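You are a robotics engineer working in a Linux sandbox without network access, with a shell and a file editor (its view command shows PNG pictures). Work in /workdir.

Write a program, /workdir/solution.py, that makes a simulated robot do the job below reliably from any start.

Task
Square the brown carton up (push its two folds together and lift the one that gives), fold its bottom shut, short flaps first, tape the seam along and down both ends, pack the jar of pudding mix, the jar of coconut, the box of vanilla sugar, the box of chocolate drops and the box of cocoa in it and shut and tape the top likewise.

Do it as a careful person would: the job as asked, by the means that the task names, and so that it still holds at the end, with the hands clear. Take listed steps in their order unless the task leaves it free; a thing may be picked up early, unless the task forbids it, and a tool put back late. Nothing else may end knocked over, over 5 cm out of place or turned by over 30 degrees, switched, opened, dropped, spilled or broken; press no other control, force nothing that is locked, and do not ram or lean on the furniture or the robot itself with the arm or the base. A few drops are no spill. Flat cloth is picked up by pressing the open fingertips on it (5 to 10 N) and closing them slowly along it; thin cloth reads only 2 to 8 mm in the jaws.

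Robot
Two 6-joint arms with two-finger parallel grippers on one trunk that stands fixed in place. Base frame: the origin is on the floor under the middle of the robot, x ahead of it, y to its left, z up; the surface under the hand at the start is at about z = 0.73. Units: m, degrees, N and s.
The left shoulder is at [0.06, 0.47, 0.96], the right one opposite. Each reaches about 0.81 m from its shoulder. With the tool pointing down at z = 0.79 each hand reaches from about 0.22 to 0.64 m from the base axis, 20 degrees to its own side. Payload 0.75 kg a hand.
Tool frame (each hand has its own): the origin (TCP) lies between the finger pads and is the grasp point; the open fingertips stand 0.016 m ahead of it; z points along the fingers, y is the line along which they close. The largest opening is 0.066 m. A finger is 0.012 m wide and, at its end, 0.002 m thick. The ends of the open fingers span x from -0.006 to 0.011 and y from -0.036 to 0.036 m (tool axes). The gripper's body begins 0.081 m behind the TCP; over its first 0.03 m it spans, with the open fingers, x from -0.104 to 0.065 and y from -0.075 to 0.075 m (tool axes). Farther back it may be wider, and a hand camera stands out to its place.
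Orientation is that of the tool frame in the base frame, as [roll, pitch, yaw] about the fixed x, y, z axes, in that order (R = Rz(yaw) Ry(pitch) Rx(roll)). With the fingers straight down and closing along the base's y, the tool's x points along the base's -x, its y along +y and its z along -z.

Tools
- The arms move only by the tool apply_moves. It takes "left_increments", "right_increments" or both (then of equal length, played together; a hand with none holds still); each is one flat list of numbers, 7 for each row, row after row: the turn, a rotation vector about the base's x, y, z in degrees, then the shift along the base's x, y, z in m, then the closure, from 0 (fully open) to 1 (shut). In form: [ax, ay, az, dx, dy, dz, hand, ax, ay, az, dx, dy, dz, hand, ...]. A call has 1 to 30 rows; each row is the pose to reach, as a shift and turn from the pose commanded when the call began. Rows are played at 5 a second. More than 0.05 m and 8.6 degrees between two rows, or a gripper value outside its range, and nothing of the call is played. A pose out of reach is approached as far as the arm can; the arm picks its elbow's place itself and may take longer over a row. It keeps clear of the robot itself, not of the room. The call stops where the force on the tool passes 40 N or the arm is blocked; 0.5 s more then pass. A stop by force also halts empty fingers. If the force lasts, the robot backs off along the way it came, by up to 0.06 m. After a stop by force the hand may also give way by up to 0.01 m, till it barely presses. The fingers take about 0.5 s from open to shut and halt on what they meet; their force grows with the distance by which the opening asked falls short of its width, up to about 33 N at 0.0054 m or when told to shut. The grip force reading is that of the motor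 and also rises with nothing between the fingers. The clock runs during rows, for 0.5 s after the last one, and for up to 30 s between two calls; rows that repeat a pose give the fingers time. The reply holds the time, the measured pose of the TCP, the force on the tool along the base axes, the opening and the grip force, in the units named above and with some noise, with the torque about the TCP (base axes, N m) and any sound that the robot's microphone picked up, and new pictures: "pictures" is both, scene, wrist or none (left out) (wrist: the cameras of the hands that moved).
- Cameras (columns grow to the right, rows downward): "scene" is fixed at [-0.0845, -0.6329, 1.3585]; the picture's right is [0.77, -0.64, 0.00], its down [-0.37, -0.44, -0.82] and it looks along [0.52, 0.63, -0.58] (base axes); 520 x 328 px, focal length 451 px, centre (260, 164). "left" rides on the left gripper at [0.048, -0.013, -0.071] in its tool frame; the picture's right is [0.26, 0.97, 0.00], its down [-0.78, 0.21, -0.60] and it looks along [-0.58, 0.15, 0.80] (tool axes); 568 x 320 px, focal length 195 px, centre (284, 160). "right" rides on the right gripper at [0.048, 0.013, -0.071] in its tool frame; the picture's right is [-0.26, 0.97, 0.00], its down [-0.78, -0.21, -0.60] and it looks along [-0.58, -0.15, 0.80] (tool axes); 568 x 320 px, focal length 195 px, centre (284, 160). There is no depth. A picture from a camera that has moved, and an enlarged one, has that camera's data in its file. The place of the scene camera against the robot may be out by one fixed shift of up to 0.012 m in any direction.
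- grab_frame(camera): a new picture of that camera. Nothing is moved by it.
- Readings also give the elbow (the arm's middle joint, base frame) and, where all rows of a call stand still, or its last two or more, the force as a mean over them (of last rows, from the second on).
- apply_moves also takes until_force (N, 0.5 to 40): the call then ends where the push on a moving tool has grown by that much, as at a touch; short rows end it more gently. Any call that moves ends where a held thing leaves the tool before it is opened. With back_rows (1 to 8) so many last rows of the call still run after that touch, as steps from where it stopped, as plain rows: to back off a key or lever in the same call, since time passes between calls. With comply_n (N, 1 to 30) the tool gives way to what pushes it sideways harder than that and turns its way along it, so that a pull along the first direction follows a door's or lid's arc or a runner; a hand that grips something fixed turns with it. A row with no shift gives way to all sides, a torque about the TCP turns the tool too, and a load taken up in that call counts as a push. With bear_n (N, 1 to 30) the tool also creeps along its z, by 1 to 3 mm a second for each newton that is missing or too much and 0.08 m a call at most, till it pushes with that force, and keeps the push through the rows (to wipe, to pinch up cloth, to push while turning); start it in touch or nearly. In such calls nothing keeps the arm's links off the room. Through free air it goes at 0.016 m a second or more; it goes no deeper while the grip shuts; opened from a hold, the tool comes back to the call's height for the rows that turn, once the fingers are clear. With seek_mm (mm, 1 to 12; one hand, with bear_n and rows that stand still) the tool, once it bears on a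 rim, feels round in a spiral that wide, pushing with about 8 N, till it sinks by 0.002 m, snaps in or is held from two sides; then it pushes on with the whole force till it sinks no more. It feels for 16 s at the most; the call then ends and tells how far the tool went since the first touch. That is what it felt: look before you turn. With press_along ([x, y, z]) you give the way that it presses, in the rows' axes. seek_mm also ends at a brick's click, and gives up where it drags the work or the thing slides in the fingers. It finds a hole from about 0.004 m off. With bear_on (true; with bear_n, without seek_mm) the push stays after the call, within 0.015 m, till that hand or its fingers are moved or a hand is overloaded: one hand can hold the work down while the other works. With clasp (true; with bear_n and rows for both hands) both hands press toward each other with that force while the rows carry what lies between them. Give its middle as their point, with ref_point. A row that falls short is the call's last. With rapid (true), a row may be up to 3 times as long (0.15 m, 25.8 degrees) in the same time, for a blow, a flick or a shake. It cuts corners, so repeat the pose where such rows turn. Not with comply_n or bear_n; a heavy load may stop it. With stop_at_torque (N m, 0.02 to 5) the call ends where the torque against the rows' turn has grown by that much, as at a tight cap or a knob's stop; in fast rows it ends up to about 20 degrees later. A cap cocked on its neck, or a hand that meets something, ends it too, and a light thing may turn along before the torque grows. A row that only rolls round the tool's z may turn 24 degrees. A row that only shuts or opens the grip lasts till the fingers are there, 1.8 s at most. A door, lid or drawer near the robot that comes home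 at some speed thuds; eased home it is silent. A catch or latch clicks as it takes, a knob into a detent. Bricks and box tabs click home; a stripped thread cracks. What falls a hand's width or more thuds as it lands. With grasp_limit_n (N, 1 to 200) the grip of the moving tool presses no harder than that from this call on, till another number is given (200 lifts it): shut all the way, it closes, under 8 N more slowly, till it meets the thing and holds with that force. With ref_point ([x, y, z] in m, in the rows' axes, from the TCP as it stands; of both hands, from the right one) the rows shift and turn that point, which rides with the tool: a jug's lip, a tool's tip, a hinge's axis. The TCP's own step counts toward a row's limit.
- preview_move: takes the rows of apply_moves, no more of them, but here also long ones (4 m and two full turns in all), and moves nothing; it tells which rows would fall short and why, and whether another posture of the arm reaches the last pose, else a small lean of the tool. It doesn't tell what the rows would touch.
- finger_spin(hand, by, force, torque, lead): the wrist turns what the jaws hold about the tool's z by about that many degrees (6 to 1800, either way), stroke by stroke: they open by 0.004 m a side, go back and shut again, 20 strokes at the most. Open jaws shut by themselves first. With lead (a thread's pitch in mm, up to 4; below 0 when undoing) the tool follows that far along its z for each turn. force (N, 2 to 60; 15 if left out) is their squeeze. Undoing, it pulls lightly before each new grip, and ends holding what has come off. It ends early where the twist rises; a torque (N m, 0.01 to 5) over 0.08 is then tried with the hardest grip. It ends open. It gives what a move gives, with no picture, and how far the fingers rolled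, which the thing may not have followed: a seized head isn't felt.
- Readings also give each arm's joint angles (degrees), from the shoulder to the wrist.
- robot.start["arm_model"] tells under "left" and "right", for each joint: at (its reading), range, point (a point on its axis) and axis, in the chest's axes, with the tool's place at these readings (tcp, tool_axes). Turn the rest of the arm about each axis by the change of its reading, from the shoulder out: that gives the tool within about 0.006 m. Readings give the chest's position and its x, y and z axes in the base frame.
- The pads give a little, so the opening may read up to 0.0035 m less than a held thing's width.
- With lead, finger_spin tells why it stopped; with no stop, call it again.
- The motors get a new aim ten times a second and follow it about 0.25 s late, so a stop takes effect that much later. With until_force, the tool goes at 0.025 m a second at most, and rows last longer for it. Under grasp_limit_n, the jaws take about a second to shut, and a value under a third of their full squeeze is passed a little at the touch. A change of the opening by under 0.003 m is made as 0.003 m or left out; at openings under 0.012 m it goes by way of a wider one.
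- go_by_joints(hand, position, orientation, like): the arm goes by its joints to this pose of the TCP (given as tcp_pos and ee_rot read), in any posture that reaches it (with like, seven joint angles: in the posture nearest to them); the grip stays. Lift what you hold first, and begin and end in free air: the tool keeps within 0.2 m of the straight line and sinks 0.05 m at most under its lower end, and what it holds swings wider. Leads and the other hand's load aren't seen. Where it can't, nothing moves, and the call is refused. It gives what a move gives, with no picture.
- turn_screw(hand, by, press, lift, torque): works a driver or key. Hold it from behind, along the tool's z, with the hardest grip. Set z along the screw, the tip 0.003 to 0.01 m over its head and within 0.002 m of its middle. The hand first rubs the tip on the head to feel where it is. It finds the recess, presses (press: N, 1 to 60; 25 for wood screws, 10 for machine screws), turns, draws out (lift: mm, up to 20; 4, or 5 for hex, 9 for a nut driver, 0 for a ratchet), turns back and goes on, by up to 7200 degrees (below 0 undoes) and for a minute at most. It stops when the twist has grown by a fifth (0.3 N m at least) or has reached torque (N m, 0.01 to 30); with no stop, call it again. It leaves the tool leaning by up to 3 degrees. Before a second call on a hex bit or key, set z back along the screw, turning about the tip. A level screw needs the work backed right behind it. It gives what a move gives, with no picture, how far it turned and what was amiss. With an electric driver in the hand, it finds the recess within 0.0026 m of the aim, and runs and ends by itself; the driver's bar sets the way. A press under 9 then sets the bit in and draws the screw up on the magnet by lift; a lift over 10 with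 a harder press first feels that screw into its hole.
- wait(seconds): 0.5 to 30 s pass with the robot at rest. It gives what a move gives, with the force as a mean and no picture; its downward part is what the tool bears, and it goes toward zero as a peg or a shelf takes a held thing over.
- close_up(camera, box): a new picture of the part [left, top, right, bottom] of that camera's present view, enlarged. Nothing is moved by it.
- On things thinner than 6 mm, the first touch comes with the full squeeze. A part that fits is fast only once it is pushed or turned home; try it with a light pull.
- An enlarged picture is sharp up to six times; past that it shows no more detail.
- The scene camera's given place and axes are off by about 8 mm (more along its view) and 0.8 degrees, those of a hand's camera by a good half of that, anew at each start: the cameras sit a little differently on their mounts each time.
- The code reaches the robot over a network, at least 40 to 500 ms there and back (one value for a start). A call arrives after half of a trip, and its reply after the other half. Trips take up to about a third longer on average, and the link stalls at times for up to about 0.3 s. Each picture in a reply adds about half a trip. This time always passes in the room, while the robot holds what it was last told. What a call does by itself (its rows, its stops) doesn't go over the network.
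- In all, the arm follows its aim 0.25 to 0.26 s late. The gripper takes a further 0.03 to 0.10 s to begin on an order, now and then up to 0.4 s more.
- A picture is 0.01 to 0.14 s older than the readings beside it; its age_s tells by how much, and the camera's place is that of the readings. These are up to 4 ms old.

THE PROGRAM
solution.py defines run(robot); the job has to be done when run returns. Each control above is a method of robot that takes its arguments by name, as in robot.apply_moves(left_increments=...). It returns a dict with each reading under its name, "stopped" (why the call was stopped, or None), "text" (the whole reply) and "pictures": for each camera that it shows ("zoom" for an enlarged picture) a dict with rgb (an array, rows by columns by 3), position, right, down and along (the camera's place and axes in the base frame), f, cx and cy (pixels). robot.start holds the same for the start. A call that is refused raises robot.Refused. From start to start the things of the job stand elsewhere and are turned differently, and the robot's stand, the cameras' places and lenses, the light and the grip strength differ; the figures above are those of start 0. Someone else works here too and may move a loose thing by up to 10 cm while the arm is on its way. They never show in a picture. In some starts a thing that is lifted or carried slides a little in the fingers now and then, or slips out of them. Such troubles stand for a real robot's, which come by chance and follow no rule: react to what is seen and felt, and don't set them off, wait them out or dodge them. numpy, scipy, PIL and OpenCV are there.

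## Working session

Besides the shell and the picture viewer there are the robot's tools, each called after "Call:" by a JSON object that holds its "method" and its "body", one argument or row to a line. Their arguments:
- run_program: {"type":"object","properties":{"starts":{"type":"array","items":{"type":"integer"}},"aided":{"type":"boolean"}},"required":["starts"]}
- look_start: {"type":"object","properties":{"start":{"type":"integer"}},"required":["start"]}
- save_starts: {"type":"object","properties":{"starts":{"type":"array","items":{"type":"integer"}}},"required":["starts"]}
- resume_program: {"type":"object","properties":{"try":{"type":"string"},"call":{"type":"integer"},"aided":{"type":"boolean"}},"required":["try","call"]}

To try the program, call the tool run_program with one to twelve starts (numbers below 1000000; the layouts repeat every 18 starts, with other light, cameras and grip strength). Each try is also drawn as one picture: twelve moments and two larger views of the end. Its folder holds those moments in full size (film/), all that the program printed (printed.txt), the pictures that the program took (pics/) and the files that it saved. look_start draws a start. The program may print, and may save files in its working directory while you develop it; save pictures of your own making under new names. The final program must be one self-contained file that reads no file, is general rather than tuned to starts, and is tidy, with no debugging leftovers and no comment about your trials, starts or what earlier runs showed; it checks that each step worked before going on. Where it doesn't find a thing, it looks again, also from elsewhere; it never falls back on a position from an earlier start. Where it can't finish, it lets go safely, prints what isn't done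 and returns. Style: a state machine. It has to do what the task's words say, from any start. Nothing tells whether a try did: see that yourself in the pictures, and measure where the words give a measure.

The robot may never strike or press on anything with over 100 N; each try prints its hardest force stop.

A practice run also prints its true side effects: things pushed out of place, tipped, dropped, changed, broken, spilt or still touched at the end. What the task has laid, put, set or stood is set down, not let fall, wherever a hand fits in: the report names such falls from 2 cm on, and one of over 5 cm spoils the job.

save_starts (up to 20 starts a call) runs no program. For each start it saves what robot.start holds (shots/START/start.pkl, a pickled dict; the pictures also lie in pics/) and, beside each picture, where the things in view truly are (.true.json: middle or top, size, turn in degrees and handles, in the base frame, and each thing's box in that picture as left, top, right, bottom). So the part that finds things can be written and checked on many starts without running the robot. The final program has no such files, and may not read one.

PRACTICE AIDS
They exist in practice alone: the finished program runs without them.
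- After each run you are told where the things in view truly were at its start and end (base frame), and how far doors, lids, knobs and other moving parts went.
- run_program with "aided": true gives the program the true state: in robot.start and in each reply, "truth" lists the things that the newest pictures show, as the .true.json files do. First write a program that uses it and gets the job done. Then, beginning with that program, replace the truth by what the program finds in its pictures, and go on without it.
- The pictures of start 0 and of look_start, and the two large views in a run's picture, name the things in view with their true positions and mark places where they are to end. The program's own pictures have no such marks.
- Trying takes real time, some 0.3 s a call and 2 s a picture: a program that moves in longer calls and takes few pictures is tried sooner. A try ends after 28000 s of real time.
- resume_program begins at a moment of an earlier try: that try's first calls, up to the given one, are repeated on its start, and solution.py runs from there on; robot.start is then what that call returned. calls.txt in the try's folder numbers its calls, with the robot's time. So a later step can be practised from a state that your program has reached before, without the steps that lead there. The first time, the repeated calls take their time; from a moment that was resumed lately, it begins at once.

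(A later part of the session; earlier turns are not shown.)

```bash
cd /workdir && ls && wc -l src/*.py
```

```text
__pycache__
base.py
build.py
calx.pkl
ck
ck_old
col.py
d19.pkl
dev.py
e1.py
ed.py
exp.py
fake.py
fit.py
hooks.py
kin.py
last.sh
lay.py
lg.sh
log1.pkl
m.png
mont.py
nav.py
off.py
old064.py
old065.py
out.sh
pics
pnp.pkl
rig.py
runs
shots
sm.sh
solution.py
src
src_078
src_082
st.py
start0
t1.py
t10.py
t11.py
t12.py
t13.py
t14.py
t15.py
t16.py
t17.py
t18.py
t19.py
t2.py
t20.py
t21.py
t22.py
t23.py
t24.py
t25.py
t26.py
t27.py
t28.py
t29.py
t3.py
t30.py
t31.py
t32.py
t33.py
t34.py
t35.py
t36.py
t37.py
t38.py
t39.py
t4.py
t40.py
t41.py
t42.py
t43.py
t44.py
t45.py
t46.py
t5.py
t50.py
t51.py
t52.py
t53.py
t54.py
t55.py
t56.py
t57.py
t58.py
t59.py
t6.py
t60.py
t61.py
t7.py
t8.py
t9.py
tp.py
view
vis.py
zm.py
   267 src/a_geom.py
   266 src/b_rig.py
   551 src/c_vis.py
  1006 src/d_job.py
     2 src/z_run.py
  2092 total
```

```bash
cd /workdir && sed -n 1,340p src/d_job.py
```

```text
# ---------------------------------------------------------------- the job

WORK_AREA = (0.1, 0.85, -0.85, 0.75)
EMPTY = 0.015  # an opening under which the fingers have lost what they held
ATTEMPTS = 5
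# Where each of the goods goes in the carton (along and across its seam), and the hand's yaw, lean and tilt there.
SLOTS = {'jar of pudding mix': (-0.075, 0.032, 143, -28, 0), 'jar of coconut': (-0.067, -0.037, 232, -27, -3),
         'box of vanilla sugar': (-0.007, 0.028, 230, 6, -5), 'box of chocolate drops': (0.057, -0.005, 139, 9, -5),
         'box of cocoa': (0.005, -0.035, 230, -3, 3)}
# Where the job goes on after trouble, if not in the same state.
AFTER_TROUBLE = {'tell_jars': 'clear', 'pry': 'judge_opening', 'squeeze': 'judge_opening', 'stand': 'judge_rest',
                 'tip_over': 'judge_rest', 'hold_shut': 'stow_gun', 'tape': 'stow_gun'}
STEPS = ('squaring the carton up', 'shutting the bottom', 'taping the bottom', *('packing the ' + name for name in SLOTS),
         'shutting the top', 'taping the top')


class Grasp(NamedTuple):
    """A way to take a thing: the hand's goal in the thing's frame, and how askew the hand comes at it."""
    hand: str
    goal: Goal
    askew: np.ndarray = np.eye(3)
    cost: float = 0

    def holding(self, p, R, back=0., width=None):
        """The hand's goal when it holds the thing at that pose, or is drawn back from it."""
        axes = R @ self.goal.R
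        return Goal(p + R @ self.goal.p - axes[:, 2] * back, axes, self.goal.width if width is None else width)

    def taking(self, place, back=0., width=None):
        pivot, R = self.goal.p + self.goal.R @ FINGERTIP / 2, Rz(place[2])
        return self.holding(on_table(*place[:2]) + R @ (pivot - self.askew @ pivot), R @ self.askew, back, width)


GUN_GRASP = Grasp(RIGHT, Goal(np.array([-0.047, -0.0176, 0.024]), Ry(-53) @ DOWN @ Rz(180), 0.05))
ROLLER, ROLLER_RADIUS = np.array([0.141, -0.05, 0.029]), 0.0125
# The tape on the gun: its roll, and the band from there round the roller.
GUN_TAPE = [drum(0.033, 0.01, 0.053, 0.005, 0.053),
            np.vstack([drum(*ROLLER[:2], ROLLER_RADIUS, 0.005, 0.053), [0.08, 0.02, 0.005], [0.08, 0.02, 0.053]])]


class Roller:
    """Guides the tape gun by its roller: x along the carton's seam, z up from its top."""

    def __init__(self, rig, carton, grasp):
        self.rig, self.axes, self.origin = rig, carton.axes, carton.at(0, 0, carton.hinge + CARD / 2)
        self.grasp, self.trim = grasp, np.zeros(3)
        rig.arm[RIGHT].lever = (ROLLER - grasp.goal.p) @ grasp.goal.R

    def at(self):
        p, R = self.rig.pose(RIGHT)
        return (p + R @ self.rig.arm[RIGHT].lever - self.origin) @ self.axes

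    def goal(self, x, z, pitch, push=(0, 0)):
        gun = self.axes @ Rz(180) @ Ry(pitch) @ Rx(90)
        point = self.origin + self.axes @ (self.trim + [x, 0, z])
        return self.grasp.holding(point - gun @ ROLLER, gun, width=0)._replace(push=self.axes @ [push[0], 0, push[1]])

    def to(self, x, z, pitch, push=(0, 0)):
        """Moves, learns how far the arm trails where it doesn't press, and tells what was heard."""
        self.rig.heard = ''
        self.rig.go({RIGHT: self.goal(x, z, pitch, push)}, step=0.01, spin=3)
        self.trim += 0.6 * np.clip([x, 0, z] - self.at(), -0.01, 0.01) * np.equal([push[0], 0, push[1]], 0)
        note('roll', [x, z], pitch, self.at(), self.trim, np.round(push, 1), self.rig.opening(RIGHT), self.rig.heard, look=False)
        return self.rig.heard

    def lay(self, inward, level, stations, pitch, force):
        """Rolls through stations on a face, and counts how often tape is heard to rip off the roll."""
        places = [(level, station) if inward[0] else (station, level) for station in stations]
        return sum(self.to(*place, pitch, np.multiply(inward, force)).count('rip') for place in places)


class Job:
    """The state machine. Each state is a method that returns the name of the next one."""

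    def __init__(self, robot):
        self.rig = Rig(robot)
        self.sight = Sight(self.rig)
        self.goods, self.gun = goods(), tape_gun()
        self.carton = self.unturned = self.gun_home = None
        self.holding, self.tries, self.done, self.views, self.strips = {}, {}, set(), [], 0
        self.state = self.resume = 'survey'

    def run(self):
        while self.state:
            self.step()

    def step(self):
        state = self.state
        try:
            self.state = getattr(self, state)()
        except Defeat as defeat:
            print(f'giving up: {defeat}')
            self.state = 'finish'
        except Exception as trouble:
            print(f'{state}: {trouble}')
            faulted(trouble)
            if state != 'recover':
                self.resume = AFTER_TROUBLE.get(state, state)
            self.state = 'recover' if self.tried(state) <= ATTEMPTS * (1 + (state in ('clear', 'recover'))) else 'finish'

    def tried(self, name):
        """Counts one more try of something at this stage of the job."""
        stage = name, len(self.done)
        self.tries[stage] = self.tries.get(stage, 0) + 1
        return self.tries[stage]

    def count(self, name, most=ATTEMPTS):
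        if self.tried(name) > most:
            raise Defeat(f'{name} has failed {most} times')

    def end(self):
        """The end of the carton that is being shut."""
        return 'bottom' if self.carton.rest == 'bottom up' else 'top'

    def recover(self):
        """Gets both hands clear after trouble, and sets down any of the goods that they hold."""
        rig, lost = self.rig, {}
        for hand in (RIGHT, LEFT):
            if hand in self.holding and rig.opening(hand) < EMPTY:
                lost[hand] = self.let_go(hand, OPEN)
                lost[hand].place = np.r_[rig.pose(hand)[0][:2], lost[hand].place[2]]
            self.back_off(hand)
        for hand in HANDS:
            rig.anchor(hand)
        for hand, thing in lost.items():
            self.search(thing, hand)
        for hand, (thing, _) in list(self.holding.items()):
            if thing is not self.gun:
                self.put_aside(hand)
        return self.resume

    def back_off(self, hand):
        """Draws a hand out of whatever it is in."""
        rig, arm = self.rig, self.rig.arm[hand]
        if norm(rig.pose(hand)[0] - arm.p) > 0.03:
            arm.adopt(rig.reading)
        if hand not in self.holding and 0.0015 < rig.opening(hand) < 0.01:
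            rig.grip(hand, 0.04)
        for stage in range(5):
            if rig.room(hand, arm.q) > (0.015 if stage else 0.05):
                break
            ways = [Z, unit(Z + unit(SHOULDER[hand] - arm.p)), -arm.R[:, 2]]
            if hand not in self.holding and -arm.R[2, 2] < 0.82 and stage == 0:
                ways.reverse()
            goals = [Goal(arm.p + way * 0.05, arm.R) for way in ways]
            for goal in [goal for goal in goals if margin(joints_for(hand, *goal[:2], arm.q)) > 0][:1]:
                rig.go({hand: goal}, step=0.012)

    def finish(self):
        """Lets go safely, takes the hands clear and tells what is not done."""
        for action in (self.recover, self.retire) if len(self.done) < len(STEPS) else (self.retire,):
            try:
                action()
            except Exception as trouble:
                print(f'finishing: {trouble}')
        undone = [step for step in STEPS if step not in self.done]
        print('Not done: ' + ', '.join(undone) if undone else 'The carton is packed, shut and taped.')

    def retire(self):
        if RIGHT in self.holding and self.holding[RIGHT][0] is self.gun:
            self.stow_gun()
        for hand in HANDS:
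            self.stand_by(hand)

    # ------------------------------------------------------------ finding things

    def survey(self):
        """Finds everything on the table, and how far the arms and cameras are out."""
        rig, sight = self.rig, self.sight
        rig.obstacles = {'table top': standing_box(0.5, 0, 0, 0.5, 1, 0.09),
                         'leaflet': standing_box(0.8, -0.25, 0, 0.22, 0.4, 0.27),
                         'wall': standing_box(0.3, -1, 0, 1, 0.27, 1)}
        for hand in HANDS:
            rig.anchor(hand)
        rig.travel({LEFT: gaze(LEFT, on_table(0.45, 0.3), -10, 65, 0.4),
                    RIGHT: gaze(RIGHT, on_table(0.45, -0.42), 10, 65, 0.4)})
        views = sight.look('scene', *HANDS)
        flat = lying_carton()
        place, = Chart(views, 'brown', 0.005, (0.1, 0.75, -0.7, 0.3)).matches([np.vstack(flat)], range(-48, 49, 4))
        rim = np.array([[x, y, 0.005] for x in np.linspace(-0.125, 0.125, 4) for y in np.linspace(-0.26, 0.11, 5)
                        if abs(x) > 0.12 or abs(y + 0.075) > 0.18])
        extra = {RIGHT: [(0.5, -0.58, -10)], LEFT: [(0.52, 0.08, -45), (0.45, 0.5, 5)]}
        for hand in (RIGHT, LEFT):
            goals = sight.telling_goals(hand, placed([rim], *place[:3])[0], 6)
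            for goal in goals + [gaze(hand, on_table(x, y), azimuth, 60, 0.33) for x, y, azimuth in extra[hand]]:
                rig.travel({hand: goal})
                views += sight.look(hand)
        self.carton = Carton('lying', [*sight.calibrate(views, flat, place), 2])
        self.find_things(views)
        self.choose_places()
        return 'tell_jars'

    def tell_jars(self):
        """The jars are alike but for what is in them: the browner one holds the pudding mix."""
        rig, jars, views = self.rig, self.goods[:2], []
        for jar, swing in itertools.product(jars, (-30, 30)):
            other = rig.arm[RIGHT].balls(rig.arm[RIGHT].q)
            rig.travel({LEFT: self.viewpoint(LEFT, on_table(*jar.place[:2]), 0.2, other, swing, (42, 52, 32))})
            views += self.sight.look(LEFT)
        for jar, own in zip(jars, (views[:2], views[2:])):
            if not self.sees(jar, own[1:]):
                self.search(jar, LEFT)
        note('jars', [brownness(jar, views) * 100 for jar in jars], look=False)
        if brownness(jars[0], views) < brownness(jars[1], views):
            jars[0].place, jars[1].place = jars[1].place, jars[0].place
            rig.obstacles.update({jar.name: jar.box() for jar in jars})
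        return 'clear'

    def find_things(self, views):
        x, y = self.carton.origin[:2]
        options = [thing.candidates(views, (0.15, 0.8, y - 0.05, 0.65), 4 if thing.colour == 'yellow' else 1)
                   for thing in self.goods]
        apart = [fits for fits in itertools.product(*options)
                 if all(norm(a.x[:2] - b.x[:2]) > 0.04 for a, b in itertools.combinations(fits, 2))]
        if not apart:
            raise Trouble('the goods cannot be told apart')
        fits = max(apart, key=lambda fits: sum(found.quality for found in fits))
        fits += (self.gun.candidates(views, (0.15, 0.8, -0.9, y - 0.2), 3)[0],)
        for thing, found in zip(self.goods + [self.gun], fits):
            if found.quality < 0.3:
                raise Trouble(f'the {thing.name} is not to be seen')
            thing.place = found.x
        foot = leaflet().candidates(views, (x + 0.17, 0.95, y - 0.6, y + 0.4), 5)[0].x
        leaning = Rz(foot[2]) @ Ry(LEAFLET_LEAN)
        self.rig.obstacles = {
            'leaflet': Box(on_table(*foot[:2]) + leaning @ [0.05, 0, 0.15], leaning, np.array([0.05, 0.215, 0.16])),
            'wall': standing_box(0.3, self.gun.place[1] - 0.47, 0, 1, 0.3, 1), 'carton': self.carton.box(),
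            **{thing.name: thing.box() for thing in self.goods + [self.gun]}}
        self.bare = Chart(views, 'bare', 0, WORK_AREA)

    def choose_places(self):
        """Where the carton is opened, where it is shut and taped, and where it is packed."""
        bare, behind = self.bare, [self.rig.obstacles['leaflet']]
        ahead, rows = bare.xy[0, :, 0], np.median(bare.share[np.abs(bare.xy[:, 0, 1] + 0.2) < 0.4], axis=0)
        self.edge = ahead[(ahead < 0.34) & (rows < 0.4)].max(initial=0.12)
        y = max(-0.15, self.gun.place[1] + 0.4)

        def free(x, balls):
            return x < 0.405 or box_gap(np.array(balls) + [x, y, TABLE, 0], behind) > 0.015

        far = np.arange(np.clip(self.edge + 0.16, 0.43, 0.47), 0.37, -0.01)
        x = next(x for x in far if free(x, [[0.125, v, 0.005, 0] for v in np.arange(-0.26, 0.12, 0.04)]))
        self.opening_place = np.array([x, y, 0])
        y = min(y, -0.13)
        far = np.arange(np.clip(self.edge + 0.135, 0.41, 0.455), 0.37, -0.01)
        x = next(x for x in far if free(x, [[0.135, 0.01, 0.01, 0], [0.17, -0.1, 0.16, 0.055]]))
        self.folding_place, self.work_place = np.array([x, y, 105]), np.array([x, y, 150])
        x = np.clip(self.edge + 0.13, 0.37, 0.45)
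        self.packing_place = np.array([x, SHOULDER[LEFT][1] - np.sqrt(0.54 ** 2 - (x - SHOULDER[LEFT][0]) ** 2), 140])

    def viewpoint(self, hand, target, distance, other, swing=0, dips=(50, 38, 62, 28, 74)):
        """A goal in free air from which a hand's camera sees a target."""
        for more, aside, dip in itertools.product((0, 0.06, 0.12, 0.2), (0, 20, -20, 40, -40), dips):
            goal = gaze(hand, target, heading(target - SHOULDER[hand]) + swing + aside, dip, distance + more)
            q = joints_for(hand, goal.p, goal.R)
            if easy(q) and q[2] > 40 and self.rig.room(hand, q, other) > 0.04:
                return goal
        raise Trouble(f'the {hand} hand finds no place to look from')

    def inspect(self):
        """Measures the carton with all three cameras, from other places if need be."""
        rig, self.views = self.rig, []
        for distance, swing in ((0.3, 0), (0.38, 25), (0.34, -25)):
            box, goals, other = self.carton.box(), {}, None
            for hand in HANDS:
                goals[hand] = self.viewpoint(hand, box.centre, distance + box.half[2] / 2, other, swing)
                other = rig.arm[hand].balls(joints_for(hand, *goals[hand][:2]), OPEN)
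            rig.travel(goals)
            self.views += self.sight.look('scene', *HANDS)
            quality = self.carton.measure(self.views)
            if quality < 0.7 and self.unturned and (other := self.unturned.measure(self.views)) > max(quality, GOOD_FIT):
                self.carton, quality = self.unturned, other
            if quality > GOOD_FIT:
                rig.obstacles['carton'], self.unturned = self.carton.box(), None
                return self.carton
        raise Trouble('the carton cannot be made out')

    def sees(self, thing, views, reach=0.16):
        """Looks for a thing where it was, then round about."""
        fits = [thing.fit(views, thing.place)]
        if fits[0].quality < 0.6:
            others = [other.place[:2] for other in self.goods if other is not thing and other.place is not None]
            fits += [each for each in thing.candidates(views, around(thing.place, reach + thing.size[0] / 2), 3)
                     if all(norm(each.x[:2] - place) > 0.035 for place in others)]
        fits = [each for each in fits if each.quality > (0.3 if norm((each.x - thing.place)[:2]) < 0.008 else 0.5)]
        if fits:
            x, y, yaw = max(fits, key=lambda each: each.quality).x
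            turned = wrap(yaw - thing.place[2], len(thing.yaws) * thing.yaws.step) if thing.turns else 0
            thing.place = np.array([x, y, thing.place[2] + turned])
            self.rig.obstacles[thing.name] = thing.box()
        return bool(fits)

    def search(self, thing, hand):
        """Looks for a thing from farther off and from other sides."""
        rig, views = self.rig, self.sight.look('scene')
        for swing in (0, 35, -35):
            other = rig.arm[OTHER[hand]].balls(rig.arm[OTHER[hand]].q)
            rig.travel({hand: self.viewpoint(hand, on_table(*thing.place[:2]), 0.3, other, swing, (65, 50, 40))})
            views += self.sight.look(hand)
            if len(views) > 2 and self.sees(thing, views, 0.25):
                return
        raise Trouble(f'the {thing.name} is not to be seen')

    # ------------------------------------------------------------ handling the goods

    def grasps(self, thing, hand, leans=(0, 12, -12, 25, -25, 38, -38), awkward=False):
        """The ways in which a hand can take one of the goods, the best first."""
        length, width, height = thing.size
        lines, tilts = (0, 180), (0,)
        if awkward:
            lines, tilts, leans = lines + (90, 270) * (length < 0.055), (0, 10, -10, 20, -20), leans + (50, -50, 60, -60)
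        lines = itertools.product(lines, (0, 12, -12, 24, -24), tilts) if thing.turns else [(a, 0, 0) for a in range(0, 360, 20)]
        middle, found = Z * (height - (0.02 if height < 0.05 else 0.024)), []
        for (line, skew, tilt), lean in itertools.product(lines, leans):
            R, opening = Rz(line) @ Ry(lean) @ DOWN, min(OPEN, width + 0.022 + (abs(skew) + abs(tilt)) / 2000)
            grasp = Grasp(hand, tips(middle + R[:, 2] * abs(lean) / 6000, R, opening), Rz(line + skew) @ Rx(tilt) @ Rz(-line))
            path = [grasp.taking(thing.place, back) for back in (0.07, 0.03, 0)]
            room, spare = self.rig.rate(hand, path + [shifted(path[-1], Z * 0.07)], ignore=[thing.name])
            if room > 0.002 and spare > 8:
                q = joints_for(hand, *path[-1][:2])
                cost = (abs(lean) + abs(skew) * 1.5 + abs(tilt) * 2 + abs(q[5]) / 8 + abs(q[3]) / 4
                        + max(0, 25 - spare) * 2 + max(0, 0.014 - room) * 4000 + max(0, 20 - q[4]) + line % 180 * thing.turns / 6)
                found.append(grasp._replace(cost=cost))
        return sorted(found, key=lambda grasp: grasp.cost)

    def pick(self, thing, choose):
        """Takes a thing by the first grasp that choose() gives, after a last look from just over it."""
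        rig = self.rig
        for _ in range(4):
            grasp, was = first(choose(), f'the {thing.name} cannot be grasped'), thing.place
            hand = grasp.hand
            rig.travel({hand: grasp.taking(was, 0.07, OPEN)}, settle=1)
            if not self.sees(thing, self.sight.look(hand)):
                self.search(thing, hand)
            elif norm(thing.place[:2] - was[:2]) < 0.012 and abs(thing.place[2] - was[2]) < 10:
                break
        else:
            raise Trouble(f'the {thing.name} does not stay where it is')
        rig.go({hand: grasp.taking(thing.place, 0.035)}, step=0.015, settle=1)
        rig.go({hand: grasp.taking(thing.place)}, step=0.012)
```

```bash
cd /workdir && cat src/a_geom.py
```

```text
"""Squares up a flat carton, shuts and tapes its bottom, packs it, and shuts and tapes its top.

Lengths are in metres and angles in degrees. The job is a state machine (class Job): each state
looks, acts, checks what it did and names the next state.
"""
import itertools
import re
from dataclasses import dataclass
from functools import cache, cached_property
from typing import NamedTuple

import cv2
import numpy as np
from scipy.ndimage import map_coordinates
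from scipy.spatial.transform import Rotation

LEFT, RIGHT = HANDS = ('left', 'right')
OTHER = {LEFT: RIGHT, RIGHT: LEFT}
X, Y, Z = np.eye(3)
DOWN = np.diag([-1., 1, -1])
TABLE = 0.73


class Trouble(Exception):
    """A step did not go as planned."""


class Defeat(Exception):
    """A step has failed too often."""


# ---------------------------------------------------------------- geometry

def sin(angle):
    return np.sin(np.radians(angle))


def cos(angle):
    return np.cos(np.radians(angle))


def wrap(angle, period=360):
    return (angle + period / 2) % period - period / 2


def norm(vector):
    return np.sqrt(np.dot(vector, vector))


def unit(vector):
    return np.asarray(vector, float) / norm(vector)


def heading(vector):
    return np.degrees(np.arctan2(vector[1], vector[0]))


def about(axis, angle):
    matrix, i, j = np.eye(3), (axis + 1) % 3, (axis + 2) % 3
    matrix[i, i] = matrix[j, j] = cos(angle)
    matrix[j, i] = sin(angle)
    matrix[i, j] = -matrix[j, i]
    return matrix


def Rx(angle):
    return about(0, angle)


def Ry(angle):
    return about(1, angle)


def Rz(angle):
    return about(2, angle)


def turn(vector):
    return cv2.Rodrigues(np.radians(np.asarray(vector, float)))[0]


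def turn_of(matrix):
    return np.degrees(Rotation.from_matrix(matrix).as_rotvec())


def frame(pointing, closing):
    """Tool axes from the way the fingers point and, roughly, the line along which they close."""
    z = unit(pointing)
    y = unit(closing - z * (closing @ z))
    return np.column_stack([np.cross(y, z), y, z])


def tool(azimuth, dip, roll=0):
    """Tool axes pointing along an azimuth, `dip` below level; unrolled, the camera is underneath."""
    return Rz(azimuth) @ Ry(dip - 90) @ DOWN @ Rz(roll)


def on_table(x, y):
    return np.array([x, y, TABLE])


CUBE = np.array(list(itertools.product((0., 1.), repeat=3)))


def slab(origin, a, b, c):
    return origin + CUBE @ np.array([a, b, c])


def block(low, high):
    return slab(np.array(low), *np.diag(np.subtract(high, low)))


def drum(x, y, radius, low, high):
    return np.array([[x + radius * cos(a), y + radius * sin(a), z]
                     for a in range(0, 360, 20) for z in (low, high)])


class Box(NamedTuple):
    """An obstacle."""
    centre: np.ndarray
    axes: np.ndarray
    half: np.ndarray


def standing_box(x, y, yaw, half_length, half_width, height):
    return Box(on_table(x, y) + Z * height / 2, Rz(yaw), np.array([half_length, half_width, height / 2]))


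def box_gap(balls, boxes):
    """Least distance between balls (rows of x, y, z, radius) and boxes."""
    centre, axes, half = (np.array(part) for part in zip(*boxes))
    out = np.abs((balls[None, :, :3] - centre[:, None]) @ axes) - half[:, None]
    return (np.linalg.norm(np.maximum(out, 0), axis=2) + np.minimum(out.max(2), 0) - balls[:, 3]).min()


def ball_gap(a, b):
    return (np.linalg.norm(a[:, None, :3] - b[None, :, :3], axis=2) - a[:, None, 3] - b[None, :, 3]).min()


def moved(balls, p, R):
    return np.c_[p + balls[:, :3] @ R.T, balls[:, 3]]


# ---------------------------------------------------------------- the arms' kinematics and shape

SHOULDER = {LEFT: np.array([0.06, 0.47, 0.96]), RIGHT: np.array([0.06, -0.47, 0.96])}
MIRROR = {LEFT: -1, RIGHT: 1}
UPPER_ARM, CRANK, FOREARM, HAND = 0.305941, 11.3099, 0.3, 0.1997
RANGE = np.array([[-175, 175], [-104, 70], [22, 178], [-175, 175], [-105, 126], [-175, 175]], float)
FLANGE = np.array([[0., 0, 1], [0, 1, 0], [-1, 0, 0]])
OPEN = 0.066
FINGERTIP = np.array([0.0025, 0, 0.016])
FINGER_TAPER = 0.455


class Links(NamedTuple):
    p: np.ndarray
    R: np.ndarray
    elbow: np.ndarray
    wrist: np.ndarray
    axes: np.ndarray


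def links(hand, q):
    side = MIRROR[hand]
    base = Rz(side * q[0])
    elbow = SHOULDER[hand] + base @ Ry(q[1] + CRANK)[:, 2] * UPPER_ARM
    forearm = base @ Ry(q[1] + q[2] - 90)
    wrist = elbow + forearm[:, 0] * FOREARM
    rolled = forearm @ Rx(side * q[3])
    last = rolled @ Ry(q[4]) @ Rx(side * q[5])
    axes = np.array([side * Z, base[:, 1], base[:, 1], side * forearm[:, 0], rolled[:, 1], side * last[:, 0]])
    return Links(wrist + last[:, 0] * HAND, last @ FLANGE, elbow, wrist, axes)


def jacobian(hand, arm):
    """Shift (m) and turn (rad) of the tool for each radian of each joint."""
    levers = arm.p - np.array([SHOULDER[hand]] * 2 + [arm.elbow] + [arm.wrist] * 3)
    return np.vstack([np.cross(arm.axes, levers).T, arm.axes.T])


def joints_for(hand, p, R, near=None):
    """Joint angles for a tool pose, nearest to `near` if that is given; None if out of reach."""
    side, wrist = MIRROR[hand], p - R[:, 2] * HAND - SHOULDER[hand]
    span = norm(wrist)
    if not 0.1 < span < UPPER_ARM + FOREARM - 1e-4:
        return None
    at_shoulder = np.degrees(np.arccos((UPPER_ARM ** 2 + span ** 2 - FOREARM ** 2) / (2 * UPPER_ARM * span)))
    at_elbow = np.degrees(np.arccos((UPPER_ARM ** 2 + FOREARM ** 2 - span ** 2) / (2 * UPPER_ARM * FOREARM)))
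    q2, q3 = heading([wrist[2], norm(wrist[:2])]) - at_shoulder - CRANK, 180 - at_elbow + CRANK
    rest = (Rz(heading(wrist)) @ Ry(q2 + q3 - 90)).T @ R @ FLANGE.T
    q4, q6 = heading([-rest[2, 0], rest[1, 0]]), heading([rest[0, 2], rest[0, 1]])
    q5 = np.degrees(np.arccos(np.clip(rest[0, 0], -1, 1)))
    q = np.array([side * heading(wrist), q2, q3, side * q4, q5, side * q6])
    if near is None:
        return q
    both = [q, q * [1, 1, 1, 1, -1, 1] + [0, 0, 0, 180, 0, 180]]
    for each in both:
        each[3::2] = near[3::2] + wrap(each[3::2] - near[3::2])
    return min(both, key=lambda each: np.abs(each - near).sum())


def follow(hand, p, R, last):
    """Joint angles for the next pose of a path; the forearm's roll is damped at a straight wrist."""
    q = joints_for(hand, p, R, last)
    if q is None or (abs(q[3] - last[3]) < 12 and abs(q[4]) > 3):
        return q
    q, damping = last.copy(), np.diag([0, 0, 0, 0.12, 0, 0])
    for _ in range(6):
        arm = links(hand, q)
        slopes = jacobian(hand, arm) * np.repeat([np.radians(1000), 1], 3)[:, None]
        wanted = np.r_[(p - arm.p) * 1000, turn_of(R @ arm.R.T), damping @ (last - q)]
        q = q + np.linalg.lstsq(np.vstack([slopes, damping]), wanted, rcond=None)[0]
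    return q


def margin(q):
    """Degrees left to the nearest end of a joint's useful range."""
    return -99. if q is None else min((q - RANGE[:, 0]).min(), (RANGE[:, 1] - q).min())


def easy(q):
    """Whether a posture is a plain one, in front of the robot."""
    return margin(q) > 8 and -20 < q[0] < 100 and q[1] > -30 and q[2] < 150 and abs(q[3]) < 100 and q[4] > 15


@cache
def hand_balls(width_mm):
    """The gripper as balls in its tool frame."""
    balls = []
    for z in np.arange(0.012, -0.08, -0.008):
        thick = min(0.002 + (0.016 - z) * 0.4, 0.036)
        balls += [[0.003, side * (width_mm / 1000 + thick) / 2, z, max(thick / 2, 0.005)] for side in (-1, 1)]
    balls += [[x, y, -0.096, 0.017] for x in (-0.012, 0.012) for y in np.linspace(-0.06, 0.06, 7)]
    balls += [[x, y, z, 0.02] for y in (-0.008, 0.008)
              for x, z in ((-0.05, -0.115), (-0.068, -0.105), (-0.087, -0.105), (-0.08, -0.125))]
    balls += [[x, y, z, 0.018] for y in (-0.013, 0.013) for x, z in ((0.05, -0.078), (0.04, -0.098))]
    return np.array(balls + [[0, 0, z, 0.04] for z in (-0.13, -0.16, -0.2)])


def arm_balls(hand, q, width):
    arm, along = links(hand, q), np.linspace(0, 1, 8)[1:, None]
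    bones = np.vstack([arm.wrist + (arm.elbow - arm.wrist) * along,
                       arm.elbow + (SHOULDER[hand] - arm.elbow) * along[:-2]])
    return np.vstack([moved(hand_balls(round(width * 1000)), arm.p, arm.R), np.c_[bones, np.full(12, 0.04)]])


class Goal(NamedTuple):
    """Where a hand is to go; what is None stays as it is. `push` is the force it is to exert."""
    p: np.ndarray = None
    R: np.ndarray = None
    width: float = None
    push: np.ndarray = None


def tips(point, R, width=0., push=None):
    """The goal that puts the middle between the fingertips at a point."""
    return Goal(point - R @ FINGERTIP, R, width, push)


def finger(point, R, width=OPEN, push=None):
    """The goal that puts the tip of the finger on the tool's -y side at a point."""
    return tips(point + R[:, 1] * width / 2, R, width, push)


def shifted(goal, shift):
    return goal._replace(p=goal.p + shift)
```

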